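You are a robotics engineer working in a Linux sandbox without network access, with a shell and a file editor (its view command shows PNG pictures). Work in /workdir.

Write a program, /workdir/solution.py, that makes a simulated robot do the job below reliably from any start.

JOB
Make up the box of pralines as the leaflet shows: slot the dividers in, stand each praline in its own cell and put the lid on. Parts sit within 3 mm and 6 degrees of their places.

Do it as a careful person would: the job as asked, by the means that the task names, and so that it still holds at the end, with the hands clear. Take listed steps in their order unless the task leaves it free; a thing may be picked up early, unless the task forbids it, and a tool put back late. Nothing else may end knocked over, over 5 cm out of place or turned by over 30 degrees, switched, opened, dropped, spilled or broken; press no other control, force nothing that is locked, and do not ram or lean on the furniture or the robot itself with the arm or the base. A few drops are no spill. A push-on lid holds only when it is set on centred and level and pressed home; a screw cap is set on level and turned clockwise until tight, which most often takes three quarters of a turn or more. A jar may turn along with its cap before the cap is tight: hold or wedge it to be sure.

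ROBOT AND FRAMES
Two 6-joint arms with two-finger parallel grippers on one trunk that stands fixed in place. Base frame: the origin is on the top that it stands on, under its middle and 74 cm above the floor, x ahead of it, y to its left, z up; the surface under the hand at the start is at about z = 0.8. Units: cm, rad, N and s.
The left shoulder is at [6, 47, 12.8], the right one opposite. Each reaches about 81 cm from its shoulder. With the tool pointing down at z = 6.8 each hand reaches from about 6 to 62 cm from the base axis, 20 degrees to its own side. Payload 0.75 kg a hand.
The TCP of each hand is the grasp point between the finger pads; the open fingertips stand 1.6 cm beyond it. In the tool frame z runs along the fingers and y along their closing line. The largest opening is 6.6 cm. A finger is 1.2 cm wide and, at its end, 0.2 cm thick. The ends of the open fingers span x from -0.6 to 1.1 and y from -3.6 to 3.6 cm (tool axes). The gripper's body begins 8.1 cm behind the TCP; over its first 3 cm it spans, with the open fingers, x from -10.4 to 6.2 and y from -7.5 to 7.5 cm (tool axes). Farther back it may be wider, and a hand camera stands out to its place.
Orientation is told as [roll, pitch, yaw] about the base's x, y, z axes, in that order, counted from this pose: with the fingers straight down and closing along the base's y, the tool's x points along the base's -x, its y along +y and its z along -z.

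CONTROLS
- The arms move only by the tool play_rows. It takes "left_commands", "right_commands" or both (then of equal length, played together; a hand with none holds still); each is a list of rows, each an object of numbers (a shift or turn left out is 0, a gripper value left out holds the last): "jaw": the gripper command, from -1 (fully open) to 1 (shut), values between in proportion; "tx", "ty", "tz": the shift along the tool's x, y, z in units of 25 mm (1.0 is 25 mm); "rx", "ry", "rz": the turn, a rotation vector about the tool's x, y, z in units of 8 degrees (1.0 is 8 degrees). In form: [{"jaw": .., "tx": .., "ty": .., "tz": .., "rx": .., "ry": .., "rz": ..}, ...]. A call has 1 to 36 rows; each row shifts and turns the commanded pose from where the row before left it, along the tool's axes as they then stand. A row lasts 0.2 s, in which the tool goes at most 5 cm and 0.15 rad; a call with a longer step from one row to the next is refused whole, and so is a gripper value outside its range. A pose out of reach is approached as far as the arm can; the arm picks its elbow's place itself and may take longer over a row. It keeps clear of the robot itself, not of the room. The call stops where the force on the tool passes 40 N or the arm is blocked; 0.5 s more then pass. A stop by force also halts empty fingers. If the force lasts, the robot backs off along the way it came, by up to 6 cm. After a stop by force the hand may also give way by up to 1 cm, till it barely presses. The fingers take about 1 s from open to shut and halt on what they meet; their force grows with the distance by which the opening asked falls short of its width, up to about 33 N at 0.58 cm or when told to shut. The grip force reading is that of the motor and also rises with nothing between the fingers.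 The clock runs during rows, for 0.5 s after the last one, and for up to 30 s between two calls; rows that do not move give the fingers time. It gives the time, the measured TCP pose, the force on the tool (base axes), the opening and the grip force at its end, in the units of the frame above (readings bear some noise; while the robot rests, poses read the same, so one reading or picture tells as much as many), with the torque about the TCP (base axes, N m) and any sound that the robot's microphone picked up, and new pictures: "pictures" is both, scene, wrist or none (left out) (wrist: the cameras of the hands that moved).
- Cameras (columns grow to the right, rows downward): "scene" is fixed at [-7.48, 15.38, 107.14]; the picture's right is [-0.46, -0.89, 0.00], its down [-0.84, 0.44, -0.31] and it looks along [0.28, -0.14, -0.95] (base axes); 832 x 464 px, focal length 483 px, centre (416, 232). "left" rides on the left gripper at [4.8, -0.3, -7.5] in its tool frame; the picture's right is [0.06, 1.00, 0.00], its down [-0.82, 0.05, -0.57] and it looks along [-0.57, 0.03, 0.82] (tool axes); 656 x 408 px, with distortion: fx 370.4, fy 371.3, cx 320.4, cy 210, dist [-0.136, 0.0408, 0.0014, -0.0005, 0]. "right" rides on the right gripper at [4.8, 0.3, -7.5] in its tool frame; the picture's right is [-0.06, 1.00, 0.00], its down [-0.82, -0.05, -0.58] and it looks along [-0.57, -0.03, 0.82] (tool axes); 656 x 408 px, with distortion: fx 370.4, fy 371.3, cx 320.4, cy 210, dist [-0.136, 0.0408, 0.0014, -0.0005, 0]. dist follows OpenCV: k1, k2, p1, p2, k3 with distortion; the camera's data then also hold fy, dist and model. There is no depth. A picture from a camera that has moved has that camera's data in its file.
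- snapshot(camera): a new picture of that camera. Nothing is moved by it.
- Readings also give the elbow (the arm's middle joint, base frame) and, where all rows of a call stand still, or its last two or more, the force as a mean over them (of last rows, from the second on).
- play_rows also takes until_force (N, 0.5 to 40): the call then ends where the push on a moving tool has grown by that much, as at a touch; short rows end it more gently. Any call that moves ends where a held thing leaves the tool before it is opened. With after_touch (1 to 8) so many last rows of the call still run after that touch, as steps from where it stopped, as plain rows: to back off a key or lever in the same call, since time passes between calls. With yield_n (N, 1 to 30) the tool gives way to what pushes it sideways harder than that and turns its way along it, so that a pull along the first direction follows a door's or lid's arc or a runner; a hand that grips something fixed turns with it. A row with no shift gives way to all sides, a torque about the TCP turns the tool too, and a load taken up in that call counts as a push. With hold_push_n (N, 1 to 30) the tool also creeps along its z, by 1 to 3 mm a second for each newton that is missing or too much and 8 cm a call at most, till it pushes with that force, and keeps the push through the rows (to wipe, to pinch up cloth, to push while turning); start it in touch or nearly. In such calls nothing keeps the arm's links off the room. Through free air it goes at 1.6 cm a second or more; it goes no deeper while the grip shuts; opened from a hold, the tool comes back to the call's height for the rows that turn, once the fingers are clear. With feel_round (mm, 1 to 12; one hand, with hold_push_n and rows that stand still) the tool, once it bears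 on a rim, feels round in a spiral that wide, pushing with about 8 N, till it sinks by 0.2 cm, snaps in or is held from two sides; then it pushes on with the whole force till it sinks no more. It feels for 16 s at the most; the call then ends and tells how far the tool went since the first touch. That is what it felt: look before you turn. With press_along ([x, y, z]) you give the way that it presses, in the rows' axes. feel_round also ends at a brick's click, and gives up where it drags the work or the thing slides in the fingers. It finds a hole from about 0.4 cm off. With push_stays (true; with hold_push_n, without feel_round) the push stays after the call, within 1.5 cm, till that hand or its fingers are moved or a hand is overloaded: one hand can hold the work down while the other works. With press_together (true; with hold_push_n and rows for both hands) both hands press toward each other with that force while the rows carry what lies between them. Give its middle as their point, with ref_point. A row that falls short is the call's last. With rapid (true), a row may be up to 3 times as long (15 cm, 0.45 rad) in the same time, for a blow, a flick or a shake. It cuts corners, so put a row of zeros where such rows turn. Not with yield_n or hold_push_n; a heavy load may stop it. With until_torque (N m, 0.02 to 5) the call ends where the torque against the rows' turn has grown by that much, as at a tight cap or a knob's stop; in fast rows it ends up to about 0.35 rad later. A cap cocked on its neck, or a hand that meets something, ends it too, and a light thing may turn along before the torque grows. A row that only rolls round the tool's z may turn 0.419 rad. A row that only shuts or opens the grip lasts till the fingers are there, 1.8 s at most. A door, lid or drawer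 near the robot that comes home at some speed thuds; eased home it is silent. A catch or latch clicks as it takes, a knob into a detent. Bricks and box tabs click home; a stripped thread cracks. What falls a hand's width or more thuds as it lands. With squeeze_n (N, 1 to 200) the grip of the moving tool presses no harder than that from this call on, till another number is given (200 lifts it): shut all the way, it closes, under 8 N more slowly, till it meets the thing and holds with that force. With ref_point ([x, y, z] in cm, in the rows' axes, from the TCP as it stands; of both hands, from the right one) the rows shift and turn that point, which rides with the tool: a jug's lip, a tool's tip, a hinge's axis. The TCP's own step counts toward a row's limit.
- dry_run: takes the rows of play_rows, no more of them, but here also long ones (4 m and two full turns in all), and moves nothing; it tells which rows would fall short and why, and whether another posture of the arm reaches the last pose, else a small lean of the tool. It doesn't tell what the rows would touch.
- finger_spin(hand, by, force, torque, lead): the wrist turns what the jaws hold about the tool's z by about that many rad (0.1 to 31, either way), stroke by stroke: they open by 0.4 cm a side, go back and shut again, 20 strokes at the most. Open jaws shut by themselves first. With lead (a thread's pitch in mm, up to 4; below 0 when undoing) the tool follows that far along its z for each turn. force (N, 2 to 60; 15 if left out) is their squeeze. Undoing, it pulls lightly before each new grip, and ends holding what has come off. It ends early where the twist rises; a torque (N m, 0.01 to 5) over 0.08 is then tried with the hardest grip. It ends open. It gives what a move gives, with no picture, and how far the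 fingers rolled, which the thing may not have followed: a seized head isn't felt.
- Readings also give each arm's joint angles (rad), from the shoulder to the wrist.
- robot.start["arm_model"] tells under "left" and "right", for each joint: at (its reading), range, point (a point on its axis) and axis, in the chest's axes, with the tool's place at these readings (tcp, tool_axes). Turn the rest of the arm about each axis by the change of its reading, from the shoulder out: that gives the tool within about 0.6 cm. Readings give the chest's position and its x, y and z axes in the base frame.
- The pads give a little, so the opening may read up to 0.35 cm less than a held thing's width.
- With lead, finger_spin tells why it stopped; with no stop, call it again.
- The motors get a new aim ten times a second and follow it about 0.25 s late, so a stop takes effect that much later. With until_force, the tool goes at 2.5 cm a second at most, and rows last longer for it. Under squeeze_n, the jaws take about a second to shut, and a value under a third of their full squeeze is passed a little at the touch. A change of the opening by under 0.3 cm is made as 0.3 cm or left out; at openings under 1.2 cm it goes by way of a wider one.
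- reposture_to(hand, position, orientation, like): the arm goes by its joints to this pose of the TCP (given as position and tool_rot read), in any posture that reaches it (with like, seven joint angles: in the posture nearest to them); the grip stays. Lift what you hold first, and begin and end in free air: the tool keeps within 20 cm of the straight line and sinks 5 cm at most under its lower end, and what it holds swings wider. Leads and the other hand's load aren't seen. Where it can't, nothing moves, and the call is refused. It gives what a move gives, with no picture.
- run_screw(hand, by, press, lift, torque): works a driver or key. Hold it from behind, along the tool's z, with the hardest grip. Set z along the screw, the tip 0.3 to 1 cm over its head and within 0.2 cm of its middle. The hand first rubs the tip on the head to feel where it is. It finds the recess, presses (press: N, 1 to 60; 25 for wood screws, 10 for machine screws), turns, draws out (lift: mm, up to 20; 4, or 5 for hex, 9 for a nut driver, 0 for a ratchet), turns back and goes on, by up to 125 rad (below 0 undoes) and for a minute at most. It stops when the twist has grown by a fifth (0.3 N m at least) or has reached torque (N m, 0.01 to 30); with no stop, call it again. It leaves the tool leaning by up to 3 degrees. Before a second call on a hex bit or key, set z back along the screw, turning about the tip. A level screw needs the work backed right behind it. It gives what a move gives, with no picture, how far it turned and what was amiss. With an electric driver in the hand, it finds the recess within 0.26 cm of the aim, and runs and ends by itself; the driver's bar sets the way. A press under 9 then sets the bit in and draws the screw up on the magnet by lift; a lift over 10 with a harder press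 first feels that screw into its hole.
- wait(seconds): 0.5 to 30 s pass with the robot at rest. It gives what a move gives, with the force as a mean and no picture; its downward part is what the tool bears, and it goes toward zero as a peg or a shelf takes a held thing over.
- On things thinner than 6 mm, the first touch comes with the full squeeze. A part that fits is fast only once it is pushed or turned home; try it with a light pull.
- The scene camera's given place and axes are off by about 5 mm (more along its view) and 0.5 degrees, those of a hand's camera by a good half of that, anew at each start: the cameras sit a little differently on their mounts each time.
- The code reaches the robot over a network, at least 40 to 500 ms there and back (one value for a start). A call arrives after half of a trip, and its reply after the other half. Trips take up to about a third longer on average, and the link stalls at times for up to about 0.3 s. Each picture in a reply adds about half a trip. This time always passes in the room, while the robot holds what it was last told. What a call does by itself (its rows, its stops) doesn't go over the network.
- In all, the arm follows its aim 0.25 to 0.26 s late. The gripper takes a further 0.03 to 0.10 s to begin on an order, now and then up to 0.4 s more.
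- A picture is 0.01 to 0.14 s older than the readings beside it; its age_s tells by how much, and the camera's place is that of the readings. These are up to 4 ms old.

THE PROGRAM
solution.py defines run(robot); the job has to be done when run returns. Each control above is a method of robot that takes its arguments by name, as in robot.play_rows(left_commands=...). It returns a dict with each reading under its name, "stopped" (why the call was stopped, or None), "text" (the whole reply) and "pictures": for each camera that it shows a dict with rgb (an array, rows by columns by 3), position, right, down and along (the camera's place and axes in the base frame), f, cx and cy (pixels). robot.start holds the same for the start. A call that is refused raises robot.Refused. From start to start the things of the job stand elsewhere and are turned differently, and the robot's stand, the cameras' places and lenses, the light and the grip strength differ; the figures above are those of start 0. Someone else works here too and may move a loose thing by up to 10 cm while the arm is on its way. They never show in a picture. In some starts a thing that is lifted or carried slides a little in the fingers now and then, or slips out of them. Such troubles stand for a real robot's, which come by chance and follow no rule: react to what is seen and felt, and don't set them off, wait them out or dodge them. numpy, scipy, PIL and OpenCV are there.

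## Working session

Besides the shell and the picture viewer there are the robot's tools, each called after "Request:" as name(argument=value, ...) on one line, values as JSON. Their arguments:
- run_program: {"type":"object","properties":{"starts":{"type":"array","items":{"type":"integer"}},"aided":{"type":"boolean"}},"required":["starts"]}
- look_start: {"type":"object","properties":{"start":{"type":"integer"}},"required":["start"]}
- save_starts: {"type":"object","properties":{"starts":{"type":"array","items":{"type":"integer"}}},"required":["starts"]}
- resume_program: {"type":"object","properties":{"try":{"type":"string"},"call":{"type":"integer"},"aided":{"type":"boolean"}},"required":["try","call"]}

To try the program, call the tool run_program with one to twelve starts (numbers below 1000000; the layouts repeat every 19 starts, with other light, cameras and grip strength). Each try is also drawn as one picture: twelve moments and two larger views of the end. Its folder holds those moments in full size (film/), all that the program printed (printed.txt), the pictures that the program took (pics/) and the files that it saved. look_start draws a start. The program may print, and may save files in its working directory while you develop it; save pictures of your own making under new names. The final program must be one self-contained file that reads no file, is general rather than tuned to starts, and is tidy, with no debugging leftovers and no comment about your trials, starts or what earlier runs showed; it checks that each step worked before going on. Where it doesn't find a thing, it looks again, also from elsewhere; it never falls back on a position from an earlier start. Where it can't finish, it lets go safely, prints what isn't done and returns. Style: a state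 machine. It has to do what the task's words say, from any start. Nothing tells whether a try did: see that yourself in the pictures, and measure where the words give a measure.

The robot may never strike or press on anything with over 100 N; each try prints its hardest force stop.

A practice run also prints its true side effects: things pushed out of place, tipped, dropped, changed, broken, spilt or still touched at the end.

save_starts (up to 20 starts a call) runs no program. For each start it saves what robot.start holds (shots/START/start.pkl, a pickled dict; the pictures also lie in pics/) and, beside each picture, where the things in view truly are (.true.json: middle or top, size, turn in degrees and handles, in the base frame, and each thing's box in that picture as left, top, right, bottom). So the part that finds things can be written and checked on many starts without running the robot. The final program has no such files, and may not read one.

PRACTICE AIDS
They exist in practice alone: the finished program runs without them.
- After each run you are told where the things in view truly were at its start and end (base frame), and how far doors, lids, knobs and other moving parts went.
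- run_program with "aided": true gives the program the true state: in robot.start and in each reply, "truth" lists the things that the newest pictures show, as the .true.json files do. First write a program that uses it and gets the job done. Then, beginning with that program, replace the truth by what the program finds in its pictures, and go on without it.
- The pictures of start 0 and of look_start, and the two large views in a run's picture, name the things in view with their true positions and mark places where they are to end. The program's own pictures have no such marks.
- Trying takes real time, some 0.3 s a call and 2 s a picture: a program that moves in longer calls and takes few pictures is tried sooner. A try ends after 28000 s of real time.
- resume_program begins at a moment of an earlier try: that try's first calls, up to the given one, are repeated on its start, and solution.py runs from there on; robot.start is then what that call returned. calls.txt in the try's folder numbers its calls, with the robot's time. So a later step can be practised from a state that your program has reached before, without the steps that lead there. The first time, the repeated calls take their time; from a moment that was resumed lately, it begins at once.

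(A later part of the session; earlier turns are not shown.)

Request:
run_program(starts=[38009,38010,38012,38013,38014,38015,38016,38001,38005,38006,38011,38018])

```text
start 38009: the program ran to its end; ended at 1738 s after 735 calls; force stops 0; side effects: none; picture: runs/029_start38009/film.png
truly, at the start (base frame, cm): long divider middle [20.9, 36.0, 1.7], turned -90.0 degrees; long divider middle [23.7, 36.0, 1.7], turned -90.0 degrees; short divider middle [26.5, 36.0, 1.7], turned -90.0 degrees; short divider middle [29.3, 36.0, 1.7], turned -90.0 degrees; short divider middle [32.1, 36.0, 1.7], turned -90.0 degrees; dark praline middle [46.2, 9.8, 1.2], turned 78.0 degrees; dark praline middle [43.0, -29.1, 1.2], turned 59.0 degrees; dark praline middle [18.9, -21.6, 1.2], turned 97.0 degrees; dark praline middle [31.0, -12.9, 2.6], turned 112.0 degrees; cherry praline middle [20.0, 14.2, 1.3], turned -4.0 degrees; cherry praline middle [42.8, -5.8, 1.3], turned -38.0 degrees; cherry praline middle [24.3, -2.0, 1.3], turned 99.0 degrees; cherry praline middle [29.2, -21.1, 2.7], turned -27.0 degrees; pistachio praline middle [24.6, -8.7, 2.6], turned -134.0 degrees; pistachio praline middle [49.9, -5.8, 1.2], turned -62.0 degrees; layered praline middle [36.9, -20.8, 2.6], turned 131.0 degrees
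truly, at the end (base frame, cm): long divider middle [33.0, 10.0, 2.1], turned -90.0 degrees; long divider middle [29.1, 10.0, 2.1], turned -90.0 degrees; short divider middle [31.1, 6.0, 2.1], turned 0.0 degrees; short divider middle [31.0, 9.9, 2.1], turned 0.0 degrees; short divider middle [31.1, 13.9, 2.1], turned 0.0 degrees; dark praline middle [27.1, 16.0, 2.4], turned 59.0 degrees; dark praline middle [31.1, 8.0, 2.4], turned 104.0 degrees; dark praline middle [31.1, 12.0, 2.4], turned -71.0 degrees; dark praline middle [35.1, 4.0, 2.4], turned 106.0 degrees; cherry praline middle [35.1, 15.9, 2.5], turned -50.0 degrees; cherry praline middle [31.1, 3.8, 2.5], turned -29.0 degrees; cherry praline middle [31.2, 15.9, 2.5], turned 144.0 degrees; cherry praline middle [27.0, 3.9, 2.5], turned -30.0 degrees; pistachio praline middle [27.2, 11.9, 2.4], turned -105.0 degrees; pistachio praline middle [35.0, 7.9, 2.4], turned -34.0 degrees; layered praline middle [35.1, 12.0, 2.4], turned 180.0 degrees
Setback: the left arm was stopped: stopped in row 12 (left hand): the held thing left the tool; the commanded pose is now the measured one
Setback: the dark praline slipped out of the fingers
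Setback: the lid has turned in the fingers
The box is made up.

start 38010: the program ran to its end; ended at 1806 s after 811 calls; force stops 0; side effects: none; picture: runs/029_start38010/film.png
truly, at the start (base frame, cm): long divider middle [20.9, 36.0, 1.7], turned -90.0 degrees; long divider middle [23.7, 36.0, 1.7], turned -90.0 degrees; short divider middle [26.5, 36.0, 1.7], turned -90.0 degrees; short divider middle [29.3, 36.0, 1.7], turned -90.0 degrees; short divider middle [32.1, 36.0, 1.7], turned -90.0 degrees; dark praline middle [23.2, -2.7, 1.2], turned -116.0 degrees; dark praline middle [48.8, 7.1, 1.2], turned -112.0 degrees; dark praline middle [48.2, -2.9, 1.2], turned -10.0 degrees; dark praline middle [32.4, -16.2, 2.6], turned -61.0 degrees; cherry praline middle [43.2, 20.8, 1.3], turned -29.0 degrees; cherry praline middle [16.1, -3.6, 1.3], turned 146.0 degrees; cherry praline middle [14.6, -18.9, 1.3], turned 93.0 degrees; cherry praline middle [33.0, -36.7, 1.3], turned -11.0 degrees; pistachio praline middle [35.9, -24.0, 2.6], turned -42.0 degrees; pistachio praline middle [18.4, -33.8, 1.2], turned 27.0 degrees; layered praline middle [19.1, -16.4, 1.2], turned -48.0 degrees
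truly, at the end (base frame, cm): long divider middle [33.0, 9.9, 2.1], turned -90.0 degrees; long divider middle [29.1, 9.9, 2.1], turned -90.0 degrees; short divider middle [31.0, 5.9, 2.1], turned 0.0 degrees; short divider middle [31.0, 9.9, 2.1], turned 0.0 degrees; short divider middle [31.0, 13.9, 2.1], turned 0.0 degrees; dark praline middle [31.2, 11.9, 2.4], turned -96.0 degrees; dark praline middle [27.1, 15.9, 2.4], turned -158.0 degrees; dark praline middle [35.1, 3.9, 2.4], turned -7.0 degrees; dark praline middle [31.1, 8.0, 2.4], turned -63.0 degrees; cherry praline middle [35.1, 16.0, 2.5], turned -59.0 degrees; cherry praline middle [31.0, 16.0, 2.5], turned 170.0 degrees; cherry praline middle [27.0, 3.9, 2.5], turned 60.0 degrees; cherry praline middle [31.2, 3.9, 2.5], turned 20.0 degrees; pistachio praline middle [35.0, 7.8, 2.4], turned -39.0 degrees; pistachio praline middle [27.1, 12.0, 2.4], turned 79.0 degrees; layered praline middle [35.0, 12.0, 2.4], turned 0.0 degrees
Setback: the divider did not go into its slots
Setback: the cherry praline has moved
Setback: the layered praline is not where it was
Setback: the left arm was stopped: stopped in row 5 (left hand): the held thing left the tool; the commanded pose is now the measured one
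Setback: the lid slipped out of the fingers
Setback: the lid has turned in the fingers
The box is made up.

start 38012: the program ran to its end; ended at 1369 s after 619 calls; force stops 0; side effects: none; picture: runs/029_start38012/film.png
truly, at the start (base frame, cm): long divider middle [20.9, 36.0, 1.7], turned -90.0 degrees; long divider middle [23.7, 36.0, 1.7], turned -90.0 degrees; short divider middle [26.5, 36.0, 1.7], turned -90.0 degrees; short divider middle [29.3, 36.0, 1.7], turned -90.0 degrees; short divider middle [32.1, 36.0, 1.7], turned -90.0 degrees; dark praline middle [16.4, -29.3, 1.2], turned -166.0 degrees; dark praline middle [19.3, 14.5, 1.2], turned -95.0 degrees; dark praline middle [43.5, -31.6, 1.2], turned -105.0 degrees; dark praline middle [30.3, -19.9, 2.6], turned -174.0 degrees; cherry praline middle [24.4, -9.2, 2.7], turned -83.0 degrees; cherry praline middle [43.7, -5.0, 1.3], turned 177.0 degrees; cherry praline middle [13.3, -9.4, 1.3], turned -4.0 degrees; cherry praline middle [13.5, -16.5, 1.3], turned 90.0 degrees; pistachio praline middle [48.8, -16.8, 1.2], turned 12.0 degrees; pistachio praline middle [45.8, -23.6, 1.2], turned 158.0 degrees; layered praline middle [41.3, 2.9, 1.2], turned -53.0 degrees
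truly, at the end (base frame, cm): long divider middle [33.1, 10.1, 2.1], turned -90.0 degrees; long divider middle [29.1, 10.0, 2.1], turned -90.0 degrees; short divider middle [31.0, 6.1, 2.1], turned 0.0 degrees; short divider middle [31.0, 10.1, 2.1], turned 0.0 degrees; short divider middle [31.0, 14.1, 2.1], turned 0.0 degrees; dark praline middle [35.0, 4.1, 2.4], turned 180.0 degrees; dark praline middle [27.1, 16.0, 2.4], turned -113.0 degrees; dark praline middle [31.1, 8.2, 2.4], turned -61.0 degrees; dark praline middle [31.0, 12.1, 2.4], turned -174.0 degrees; cherry praline middle [26.9, 4.0, 2.5], turned -38.0 degrees; cherry praline middle [31.0, 16.1, 2.5], turned -165.0 degrees; cherry praline middle [35.1, 16.3, 2.5], turned 29.0 degrees; cherry praline middle [31.1, 4.0, 2.5], turned 60.0 degrees; pistachio praline middle [35.1, 8.2, 2.4], turned 30.0 degrees; pistachio praline middle [27.0, 12.1, 2.4], turned 168.0 degrees; layered praline middle [35.0, 11.9, 2.4], turned -90.0 degrees
The box is made up.

start 38013: the program ran to its end; ended at 1432 s after 627 calls; force stops 0; side effects: none; picture: runs/029_start38013/film.png
truly, at the start (base frame, cm): long divider middle [20.9, 36.0, 1.7], turned -90.0 degrees; long divider middle [23.7, 36.0, 1.7], turned -90.0 degrees; short divider middle [26.5, 36.0, 1.7], turned -90.0 degrees; short divider middle [29.3, 36.0, 1.7], turned -90.0 degrees; short divider middle [32.1, 36.0, 1.7], turned -90.0 degrees; dark praline middle [47.3, -1.9, 1.2], turned -38.0 degrees; dark praline middle [48.7, -8.4, 1.2], turned 10.0 degrees; dark praline middle [24.5, -33.8, 1.2], turned -109.0 degrees; dark praline middle [18.6, -14.4, 1.2], turned -40.0 degrees; cherry praline middle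 [16.3, 18.2, 1.3], turned -86.0 degrees; cherry praline middle [49.4, 10.4, 1.3], turned -147.0 degrees; cherry praline middle [37.7, -14.6, 2.7], turned -137.0 degrees; cherry praline middle [43.4, -24.3, 1.3], turned -90.0 degrees; pistachio praline middle [18.9, -26.0, 1.2], turned -158.0 degrees; pistachio praline middle [16.9, -6.4, 1.2], turned 124.0 degrees; layered praline middle [26.3, -12.6, 2.6], turned -11.0 degrees
truly, at the end (base frame, cm): long divider middle [33.0, 9.9, 2.1], turned -90.0 degrees; long divider middle [29.0, 9.9, 2.1], turned -90.0 degrees; short divider middle [31.0, 6.0, 2.1], turned 0.0 degrees; short divider middle [31.0, 10.0, 2.1], turned 0.0 degrees; short divider middle [31.1, 13.9, 2.1], turned 0.0 degrees; dark praline middle [35.1, 4.0, 2.4], turned -41.0 degrees; dark praline middle [31.1, 12.0, 2.4], turned 5.0 degrees; dark praline middle [27.0, 15.9, 2.4], turned -75.0 degrees; dark praline middle [31.1, 8.1, 2.4], turned -12.0 degrees; cherry praline middle [34.9, 15.9, 2.5], turned -58.0 degrees; cherry praline middle [31.0, 16.0, 2.5], turned 167.0 degrees; cherry praline middle [31.0, 3.9, 2.5], turned -137.0 degrees; cherry praline middle [26.9, 3.9, 2.5], turned -60.0 degrees; pistachio praline middle [35.1, 8.0, 2.4], turned -125.0 degrees; pistachio praline middle [27.0, 11.9, 2.4], turned 161.0 degrees; layered praline middle [35.0, 11.9, 2.4], turned 0.0 degrees
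Setback: the cherry praline has moved
The box is made up.

start 38014: the program ran to its end; ended at 1826 s after 672 calls; force stops 0; side effects: none; picture: runs/029_start38014/film.png
truly, at the start (base frame, cm): long divider middle [20.9, 36.0, 1.7], turned -90.0 degrees; long divider middle [23.7, 36.0, 1.7], turned -90.0 degrees; short divider middle [26.5, 36.0, 1.7], turned -90.0 degrees; short divider middle [29.3, 36.0, 1.7], turned -90.0 degrees; short divider middle [32.1, 36.0, 1.7], turned -90.0 degrees; dark praline middle [19.1, -29.1, 1.2], turned 28.0 degrees; dark praline middle [49.1, -8.7, 1.2], turned 131.0 degrees; dark praline middle [46.5, -23.6, 1.2], turned 32.0 degrees; dark praline middle [32.9, -25.2, 2.6], turned -127.0 degrees; cherry praline middle [46.8, -28.6, 1.3], turned -109.0 degrees; cherry praline middle [34.9, -12.1, 2.7], turned 173.0 degrees; cherry praline middle [16.5, -1.5, 1.3], turned 69.0 degrees; cherry praline middle [16.0, -21.9, 1.3], turned -116.0 degrees; pistachio praline middle [49.1, 6.0, 1.2], turned 54.0 degrees; pistachio praline middle [29.1, -35.2, 1.2], turned -25.0 degrees; layered praline middle [27.4, -17.4, 2.6], turned 33.0 degrees
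truly, at the end (base frame, cm): long divider middle [33.0, 9.9, 2.1], turned -90.0 degrees; long divider middle [29.0, 9.9, 2.1], turned -90.0 degrees; short divider middle [30.9, 6.0, 2.1], turned 0.0 degrees; short divider middle [30.9, 9.9, 2.1], turned 0.0 degrees; short divider middle [30.9, 14.0, 2.1], turned 0.0 degrees; dark praline middle [31.1, 8.0, 2.4], turned 70.0 degrees; dark praline middle [27.1, 16.0, 2.4], turned -134.0 degrees; dark praline middle [31.1, 12.0, 2.4], turned 107.0 degrees; dark praline middle [35.0, 3.9, 2.4], turned -125.0 degrees; cherry praline middle [31.0, 16.1, 2.5], turned -22.0 degrees; cherry praline middle [26.8, 4.0, 2.5], turned 118.0 degrees; cherry praline middle [34.9, 15.9, 2.5], turned 99.0 degrees; cherry praline middle [30.9, 3.9, 2.5], turned -150.0 degrees; pistachio praline middle [27.1, 11.9, 2.4], turned 11.0 degrees; pistachio praline middle [35.1, 8.0, 2.4], turned -13.0 degrees; layered praline middle [26.9, 8.0, 2.4], turned 90.0 degrees
Setback: the dark praline has moved
The box is made up.

start 38015: the program ran to its end; ended at 1652 s after 635 calls; force stops 0; side effects: none; picture: runs/029_start38015/film.png
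truly, at the start (base frame, cm): long divider middle [20.9, 36.0, 1.7], turned -90.0 degrees; long divider middle [23.7, 36.0, 1.7], turned -90.0 degrees; short divider middle [26.5, 36.0, 1.7], turned -90.0 degrees; short divider middle [29.3, 36.0, 1.7], turned -90.0 degrees; short divider middle [32.1, 36.0, 1.7], turned -90.0 degrees; dark praline middle [19.7, 11.8, 1.2], turned -64.0 degrees; dark praline middle [18.5, -35.7, 1.2], turned 125.0 degrees; dark praline middle [38.4, -2.8, 1.2], turned 12.0 degrees; dark praline middle [30.5, -36.4, 1.2], turned -144.0 degrees; cherry praline middle [14.4, 0.6, 1.3], turned 39.0 degrees; cherry praline middle [49.4, -0.2, 1.3], turned -46.0 degrees; cherry praline middle [26.0, -17.0, 2.7], turned -39.0 degrees; pistachio praline middle [19.5, -23.1, 1.2], turned -62.0 degrees; pistachio praline middle [47.3, -7.8, 1.2], turned 50.0 degrees; layered praline middle [30.7, -26.2, 2.6], turned -68.0 degrees; layered praline middle [33.8, -13.3, 2.6], turned -111.0 degrees
truly, at the end (base frame, cm): long divider middle [33.0, 10.1, 2.1], turned -90.0 degrees; long divider middle [29.0, 10.1, 2.1], turned -90.0 degrees; short divider middle [31.0, 6.0, 2.1], turned 0.0 degrees; short divider middle [30.9, 10.0, 2.1], turned 0.0 degrees; short divider middle [30.9, 14.0, 2.1], turned 0.0 degrees; dark praline middle [31.0, 12.0, 2.4], turned -91.0 degrees; dark praline middle [35.0, 4.1, 2.4], turned 135.0 degrees; dark praline middle [27.0, 16.1, 2.4], turned 30.0 degrees; dark praline middle [31.0, 8.0, 2.4], turned -118.0 degrees; cherry praline middle [30.9, 16.1, 2.5], turned 69.0 degrees; cherry praline middle [35.0, 16.1, 2.5], turned -84.0 degrees; cherry praline middle [30.9, 4.1, 2.5], turned -29.0 degrees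; cherry praline middle [26.9, 3.9, 2.5], turned -48.0 degrees; pistachio praline middle [35.0, 8.1, 2.4], turned -16.0 degrees; pistachio praline middle [26.8, 11.9, 2.4], turned 152.0 degrees; layered praline middle [27.0, 8.0, 2.4], turned 0.0 degrees
The box is made up.

start 38016: the program ran to its end; ended at 1619 s after 682 calls; force stops 0; side effects: none; picture: runs/029_start38016/film.png
truly, at the start (base frame, cm): long divider middle [20.9, 36.0, 1.7], turned -90.0 degrees; long divider middle [23.7, 36.0, 1.7], turned -90.0 degrees; short divider middle [26.5, 36.0, 1.7], turned -90.0 degrees; short divider middle [29.3, 36.0, 1.7], turned -90.0 degrees; short divider middle [32.1, 36.0, 1.7], turned -90.0 degrees; dark praline middle [16.5, -5.3, 1.2], turned -5.0 degrees; dark praline middle [45.0, -29.4, 1.2], turned -94.0 degrees; dark praline middle [14.0, -11.3, 1.2], turned -174.0 degrees; cherry praline middle [33.8, -26.2, 2.7], turned 31.0 degrees; cherry praline middle [13.1, 4.2, 1.3], turned -3.0 degrees; cherry praline middle [15.7, -18.7, 1.3], turned 11.0 degrees; cherry praline middle [36.6, -13.9, 2.7], turned 20.0 degrees; pistachio praline middle [46.1, 14.7, 1.2], turned -86.0 degrees; pistachio praline middle [27.8, -17.0, 2.6], turned 123.0 degrees; layered praline middle [23.9, -35.1, 1.2], turned 100.0 degrees; layered praline middle [34.2, -34.9, 1.2], turned -142.0 degrees
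truly, at the end (base frame, cm): long divider middle [32.9, 10.0, 2.1], turned -90.0 degrees; long divider middle [28.9, 10.0, 2.1], turned -90.0 degrees; short divider middle [30.9, 6.0, 2.1], turned 0.0 degrees; short divider middle [31.0, 10.0, 2.1], turned 0.0 degrees; short divider middle [31.0, 14.0, 2.1], turned 0.0 degrees; dark praline middle [31.0, 11.9, 2.4], turned 26.0 degrees; dark praline middle [31.1, 8.1, 2.4], turned -62.0 degrees; dark praline middle [35.0, 3.9, 2.4], turned 73.0 degrees; dark praline middle [26.9, 16.0, 2.4], turned -169.0 degrees; cherry praline middle [27.0, 3.9, 2.5], turned 45.0 degrees; cherry praline middle [35.0, 16.0, 2.5], turned 29.0 degrees; cherry praline middle [30.9, 16.1, 2.5], turned 29.0 degrees; cherry praline middle [31.1, 4.0, 2.5], turned 23.0 degrees; pistachio praline middle [26.9, 12.0, 2.4], turned -131.0 degrees; pistachio praline middle [35.1, 8.0, 2.4], turned 125.0 degrees; layered praline middle [34.9, 11.9, 2.4], turned -180.0 degrees
Setback: the divider did not go into its slots
Setback: the lid has turned in the fingers
The box is made up.

start 38001: the program ran to its end; ended at 1249 s after 683 calls; force stops 0; side effects: none; picture: runs/029_start38001/film.png
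truly, at the start (base frame, cm): long divider middle [10.9, 26.0, 1.7], turned -90.0 degrees; long divider middle [13.7, 26.0, 1.7], turned -90.0 degrees; short divider middle [16.5, 26.0, 1.7], turned -90.0 degrees; short divider middle [19.3, 26.0, 1.7], turned -90.0 degrees; short divider middle [22.1, 26.0, 1.7], turned -90.0 degrees; dark praline middle [36.3, -1.3, 1.2], turned -9.0 degrees; dark praline middle [6.1, -9.8, 1.2], turned 120.0 degrees; dark praline middle [24.8, -22.0, 2.6], turned 162.0 degrees; dark praline middle [35.2, -40.3, 1.2], turned -82.0 degrees; cherry praline middle [17.0, -34.1, 2.7], turned -167.0 degrees; cherry praline middle [39.0, -7.0, 1.3], turned -176.0 degrees; cherry praline middle [9.2, -28.2, 1.3], turned -84.0 degrees; cherry praline middle [33.6, -17.7, 1.3], turned 120.0 degrees; pistachio praline middle [39.1, -23.4, 1.2], turned 131.0 degrees; pistachio praline middle [6.8, -16.7, 1.2], turned 10.0 degrees; layered praline middle [1.8, -23.1, 1.2], turned -84.0 degrees
truly, at the end (base frame, cm): long divider middle [23.0, -0.1, 2.1], turned -90.0 degrees; long divider middle [18.9, -0.1, 2.1], turned -90.0 degrees; short divider middle [20.9, -4.1, 2.1], turned 0.0 degrees; short divider middle [21.0, -0.1, 2.1], turned 0.0 degrees; short divider middle [20.9, 3.9, 2.1], turned 0.0 degrees; dark praline middle [21.0, 1.8, 2.4], turned -27.0 degrees; dark praline middle [16.9, 5.9, 2.4], turned 150.0 degrees; dark praline middle [21.1, -2.0, 2.4], turned 146.0 degrees; dark praline middle [25.2, -6.1, 2.4], turned -59.0 degrees; cherry praline middle [16.8, -6.0, 2.5], turned -171.0 degrees; cherry praline middle [25.1, 5.9, 2.5], turned -127.0 degrees; cherry praline middle [20.9, -6.1, 2.5], turned -39.0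 degrees; cherry praline middle [20.9, 6.0, 2.5], turned -149.0 degrees; pistachio praline middle [25.1, -2.1, 2.4], turned 147.0 degrees; pistachio praline middle [-2.5, -13.0, 1.4], turned 61.0 degrees; layered praline middle [1.8, -23.1, 1.2], turned -84.0 degrees
Setback: the divider did not go into its slots
Setback: the right hand did not get to its place
Setback: the right hand did not get to its place
Setback: the right hand did not get to its place
Setback: the right hand did not get to its place
Setback: the right hand did not get to its place
Setback: the right hand did not get to its place
Setback: the right hand did not get to its place
Setback: the right hand did not get to its place
Setback: the right hand did not get to its place
Setback: the pistachio praline has moved
Setback: the pistachio praline has moved
Setback: the pistachio praline has moved
Setback: the pistachio praline has moved
Setback: the pistachio praline has moved
Setback: the pistachio praline has moved
Setback: the pistachio praline has moved
Setback: the pistachio praline has moved
Setback: the pistachio praline has moved
Setback: the pistachio praline has moved
Setback: the pistachio praline has moved
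Setback: the pistachio praline has moved
Setback: the pistachio praline has moved
Setback: the pistachio praline has moved
Not done: pralines not in their cells: 3; lid not on: 1

start 38005: the program ran to its end; ended at 1514 s after 635 calls; force stops 0; side effects: none; picture: runs/029_start38005/film.png
truly, at the start (base frame, cm): long divider middle [20.9, 21.0, 1.7], turned -90.0 degrees; long divider middle [23.7, 21.0, 1.7], turned -90.0 degrees; short divider middle [26.5, 21.0, 1.7], turned -90.0 degrees; short divider middle [29.3, 21.0, 1.7], turned -90.0 degrees; short divider middle [32.1, 21.0, 1.7], turned -90.0 degrees; dark praline middle [33.0, -33.9, 2.6], turned 144.0 degrees; dark praline middle [49.4, -21.5, 1.2], turned 129.0 degrees; dark praline middle [38.7, -50.4, 1.2], turned -10.0 degrees; dark praline middle [43.7, -24.3, 1.2], turned 51.0 degrees; cherry praline middle [45.7, -43.5, 1.3], turned -121.0 degrees; cherry praline middle [26.3, -49.3, 1.3], turned 65.0 degrees; cherry praline middle [26.7, -28.8, 2.7], turned 169.0 degrees; cherry praline middle [34.1, -26.1, 2.7], turned 69.0 degrees; pistachio praline middle [18.1, -28.9, 1.2], turned -99.0 degrees; pistachio praline middle [50.3, -10.5, 1.2], turned 175.0 degrees; layered praline middle [32.7, -52.0, 1.2], turned 80.0 degrees
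truly, at the end (base frame, cm): long divider middle [33.1, -5.1, 2.1], turned -90.0 degrees; long divider middle [29.0, -5.1, 2.1], turned -90.0 degrees; short divider middle [31.0, -9.0, 2.1], turned 0.0 degrees; short divider middle [31.0, -5.1, 2.1], turned 0.0 degrees; short divider middle [31.0, -1.0, 2.1], turned 0.0 degrees; dark praline middle [35.1, -11.0, 2.4], turned 157.0 degrees; dark praline middle [27.1, 1.0, 2.4], turned 27.0 degrees; dark praline middle [31.0, -7.1, 2.4], turned 32.0 degrees; dark praline middle [31.0, -3.0, 2.4], turned 83.0 degrees; cherry praline middle [35.0, 0.8, 2.5], turned -74.0 degrees; cherry praline middle [31.0, 0.9, 2.5], turned -176.0 degrees; cherry praline middle [31.0, -11.1, 2.5], turned 169.0 degrees; cherry praline middle [27.0, -11.2, 2.5], turned 87.0 degrees; pistachio praline middle [27.1, -3.0, 2.4], turned -81.0 degrees; pistachio praline middle [35.1, -7.0, 2.4], turned -142.0 degrees; layered praline middle [35.1, -3.1, 2.2], turned 180.0 degrees
Setback: the divider did not go into its slots
Setback: the divider did not go into its slots
Setback: the divider did not go into its slots
The box is made up.

start 38006: the program ran to its end; ended at 1684 s after 681 calls; force stops 0; side effects: none; picture: runs/029_start38006/film.png
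truly, at the start (base frame, cm): long divider middle [10.9, 26.0, 1.7], turned -90.0 degrees; long divider middle [13.7, 26.0, 1.7], turned -90.0 degrees; short divider middle [16.5, 26.0, 1.7], turned -90.0 degrees; short divider middle [19.3, 26.0, 1.7], turned -90.0 degrees; short divider middle [22.1, 26.0, 1.7], turned -90.0 degrees; dark praline middle [35.9, 2.3, 1.2], turned -173.0 degrees; dark praline middle [2.4, -22.4, 1.2], turned 40.0 degrees; dark praline middle [7.4, -10.9, 1.2], turned -153.0 degrees; dark praline middle [17.4, -15.1, 1.4], turned 0.0 degrees; cherry praline middle [24.3, -47.8, 1.3], turned 55.0 degrees; cherry praline middle [32.4, -40.7, 1.3], turned -16.0 degrees; cherry praline middle [39.3, -21.3, 1.3], turned 105.0 degrees; cherry praline middle [25.4, -28.9, 2.7], turned 44.0 degrees; pistachio praline middle [30.3, -13.8, 1.2], turned 119.0 degrees; pistachio praline middle [33.3, -25.8, 1.4], turned 90.0 degrees; layered praline middle [17.9, -31.1, 2.6], turned 165.0 degrees
truly, at the end (base frame, cm): long divider middle [23.1, -0.1, 2.1], turned -90.0 degrees; long divider middle [19.1, -0.1, 2.1], turned -90.0 degrees; short divider middle [21.0, -4.1, 2.1], turned 0.0 degrees; short divider middle [21.0, -0.1, 2.1], turned 0.0 degrees; short divider middle [21.0, 3.9, 2.1], turned 0.0 degrees; dark praline middle [17.0, 5.8, 2.4], turned 152.0 degrees; dark praline middle [25.2, -6.1, 2.4], turned 0.0 degrees; dark praline middle [21.1, 2.0, 2.4], turned -156.0 degrees; dark praline middle [21.2, -2.1, 2.4], turned 100.0 degrees; cherry praline middle [21.1, 5.8, 2.5], turned 98.0 degrees; cherry praline middle [17.0, -6.2, 2.5], turned 30.0 degrees; cherry praline middle [25.2, 5.9, 2.5], turned 139.0 degrees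; cherry praline middle [21.0, -6.3, 2.5], turned 45.0 degrees; pistachio praline middle [25.2, -1.9, 2.4], turned 55.0 degrees; pistachio praline middle [17.1, 2.0, 2.4], turned 119.0 degrees; layered praline middle [16.9, -2.0, 2.4], turned 180.0 degrees
Setback: the divider did not go into its slots
Setback: the divider did not go into its slots
Setback: the right arm was stopped: stopped in row 3 (right hand): the held thing left the tool; the commanded pose is now the measured one
Setback: the fingers do not hold the dark praline
Setback: the right arm was stopped: stopped in row 15 (right hand): the held thing left the tool; the commanded pose is now the measured one
Setback: the dark praline slipped out of the fingers
The box is made up.

start 38011: the program ran to its end; ended at 1640 s after 716 calls; force stops 0; side effects: none; picture: runs/029_start38011/film.png
truly, at the start (base frame, cm): long divider middle [20.9, 36.0, 1.7], turned -90.0 degrees; long divider middle [23.7, 36.0, 1.7], turned -90.0 degrees; short divider middle [26.5, 36.0, 1.7], turned -90.0 degrees; short divider middle [29.3, 36.0, 1.7], turned -90.0 degrees; short divider middle [32.1, 36.0, 1.7], turned -90.0 degrees; dark praline middle [43.1, 6.2, 1.2], turned -36.0 degrees; dark praline middle [29.1, -10.0, 2.6], turned -3.0 degrees; dark praline middle [13.9, -23.1, 1.2], turned -167.0 degrees; dark praline middle [30.2, -23.2, 2.6], turned 36.0 degrees; cherry praline middle [49.7, 3.9, 1.3], turned 18.0 degrees; cherry praline middle [31.5, -36.2, 1.3], turned -45.0 degrees; cherry praline middle [47.0, -21.4, 1.4], turned -18.0 degrees; cherry praline middle [45.9, -32.3, 1.3], turned -178.0 degrees; pistachio praline middle [42.1, 21.9, 1.2], turned -12.0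 degrees; pistachio praline middle [37.9, -2.4, 1.2], turned 14.0 degrees; layered praline middle [47.1, -11.3, 1.2], turned -17.0 degrees
truly, at the end (base frame, cm): long divider middle [33.0, 9.9, 2.1], turned -90.0 degrees; long divider middle [29.0, 9.9, 2.1], turned -90.0 degrees; short divider middle [31.0, 6.0, 2.1], turned 0.0 degrees; short divider middle [31.0, 10.0, 2.1], turned 0.0 degrees; short divider middle [31.0, 13.9, 2.1], turned 0.0 degrees; dark praline middle [31.0, 11.9, 2.4], turned -46.0 degrees; dark praline middle [26.9, 16.0, 2.4], turned 63.0 degrees; dark praline middle [35.0, 4.0, 2.4], turned 143.0 degrees; dark praline middle [31.0, 7.9, 2.4], turned 37.0 degrees; cherry praline middle [31.0, 15.9, 2.5], turned -11.0 degrees; cherry praline middle [26.8, 3.8, 2.5], turned -30.0 degrees; cherry praline middle [34.9, 16.0, 2.5], turned -98.0 degrees; cherry praline middle [31.0, 4.0, 2.5], turned -150.0 degrees; pistachio praline middle [35.0, 7.8, 2.4], turned -45.0 degrees; pistachio praline middle [26.9, 11.8, 2.4], turned 59.0 degrees; layered praline middle [27.0, 8.0, 2.4], turned 0.0 degrees
Setback: the right arm was stopped: stopped in row 5 (right hand): the held thing left the tool; the commanded pose is now the measured one
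Setback: the dark praline slipped out of the fingers
Setback: the lid is not where it was
Setback: no lid is in sight
The box is made up.

start 38018: the program ran to its end; ended at 2154 s after 809 calls; force stops 0; side effects: none; picture: runs/029_start38018/film.png
truly, at the start (base frame, cm): long divider middle [20.9, 36.0, 1.7], turned -90.0 degrees; long divider middle [23.7, 36.0, 1.7], turned -90.0 degrees; short divider middle [26.5, 36.0, 1.7], turned -90.0 degrees; short divider middle [29.3, 36.0, 1.7], turned -90.0 degrees; short divider middle [32.1, 36.0, 1.7], turned -90.0 degrees; dark praline middle [44.5, -15.1, 1.2], turned 1.0 degrees; dark praline middle [19.3, -22.3, 1.2], turned 80.0 degrees; dark praline middle [47.5, -15.6, 1.2], turned -23.0 degrees; dark praline middle [42.8, -0.9, 1.2], turned 5.0 degrees; cherry praline middle [47.2, -25.0, 1.3], turned -51.0 degrees; cherry praline middle [44.3, -34.7, 1.3], turned 86.0 degrees; cherry praline middle [17.0, -4.4, 1.3], turned 168.0 degrees; cherry praline middle [19.7, 4.5, 1.3], turned -172.0 degrees; pistachio praline middle [17.5, 18.2, 1.2], turned 170.0 degrees; pistachio praline middle [15.1, -31.2, 1.2], turned 154.0 degrees; layered praline middle [29.9, -24.7, 2.6], turned 162.0 degrees
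truly, at the end (base frame, cm): long divider middle [33.0, 10.0, 2.1], turned -90.0 degrees; long divider middle [29.0, 10.0, 2.1], turned -90.0 degrees; short divider middle [31.0, 6.0, 2.1], turned 0.0 degrees; short divider middle [30.9, 10.0, 2.1], turned 0.0 degrees; short divider middle [31.0, 14.0, 2.1], turned 0.0 degrees; dark praline middle [31.0, 8.0, 2.4], turned -40.0 degrees; dark praline middle [31.1, 12.1, 2.4], turned 120.0 degrees; dark praline middle [26.9, 16.1, 2.4], turned 95.0 degrees; dark praline middle [35.0, 4.0, 2.4], turned 18.0 degrees; cherry praline middle [26.9, 3.9, 2.5], turned -25.0 degrees; cherry praline middle [34.9, 16.1, 2.5], turned 24.0 degrees; cherry praline middle [30.9, 16.1, 2.5], turned -150.0 degrees; cherry praline middle [31.0, 4.0, 2.5], turned -156.0 degrees; pistachio praline middle [26.9, 12.0, 2.4], turned -167.0 degrees; pistachio praline middle [34.9, 8.0, 2.4], turned 78.0 degrees; layered praline middle [34.9, 12.0, 2.4], turned -90.0 degrees
Setback: the divider did not go into its slots
Setback: the divider did not go into its slots
Setback: the dark praline is not where it was
The box is made up.
```

```bash
cd /workdir && ls runs | tail -30 && md5sum solution.py && cat runs/029_start38001/printed.txt | tail -50 && ls runs/029_start38001 && ls runs/029_start38001/pics | wc -l
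```

```text
027_start203
027_start204
027_start205
027_start206
027_start207
027_start208
028_start19000
028_start19001
028_start19002
028_start19003
028_start19004
028_start19005
028_start19006
028_start19007
028_start19008
028_start19011
028_start19017
028_start19018
029_start38001
029_start38005
029_start38006
029_start38009
029_start38010
029_start38011
029_start38012
029_start38013
029_start38014
029_start38015
029_start38016
029_start38018
563fa03c898a7e0990f012fc170b00b8  solution.py
Setback: the divider did not go into its slots
Setback: the right hand did not get to its place
Setback: the right hand did not get to its place
Setback: the right hand did not get to its place
Setback: the right hand did not get to its place
Setback: the right hand did not get to its place
Setback: the right hand did not get to its place
Setback: the right hand did not get to its place
Setback: the right hand did not get to its place
Setback: the right hand did not get to its place
Setback: the pistachio praline has moved
Setback: the pistachio praline has moved
Setback: the pistachio praline has moved
Setback: the pistachio praline has moved
Setback: the pistachio praline has moved
Setback: the pistachio praline has moved
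Setback: the pistachio praline has moved
Setback: the pistachio praline has moved
Setback: the pistachio praline has moved
Setback: the pistachio praline has moved
Setback: the pistachio praline has moved
Setback: the pistachio praline has moved
Setback: the pistachio praline has moved
Setback: the pistachio praline has moved
Not done: pralines not in their cells: 3; lid not on: 1
calls.txt
film
film.png
pics
printed.txt
solution.py
414
```

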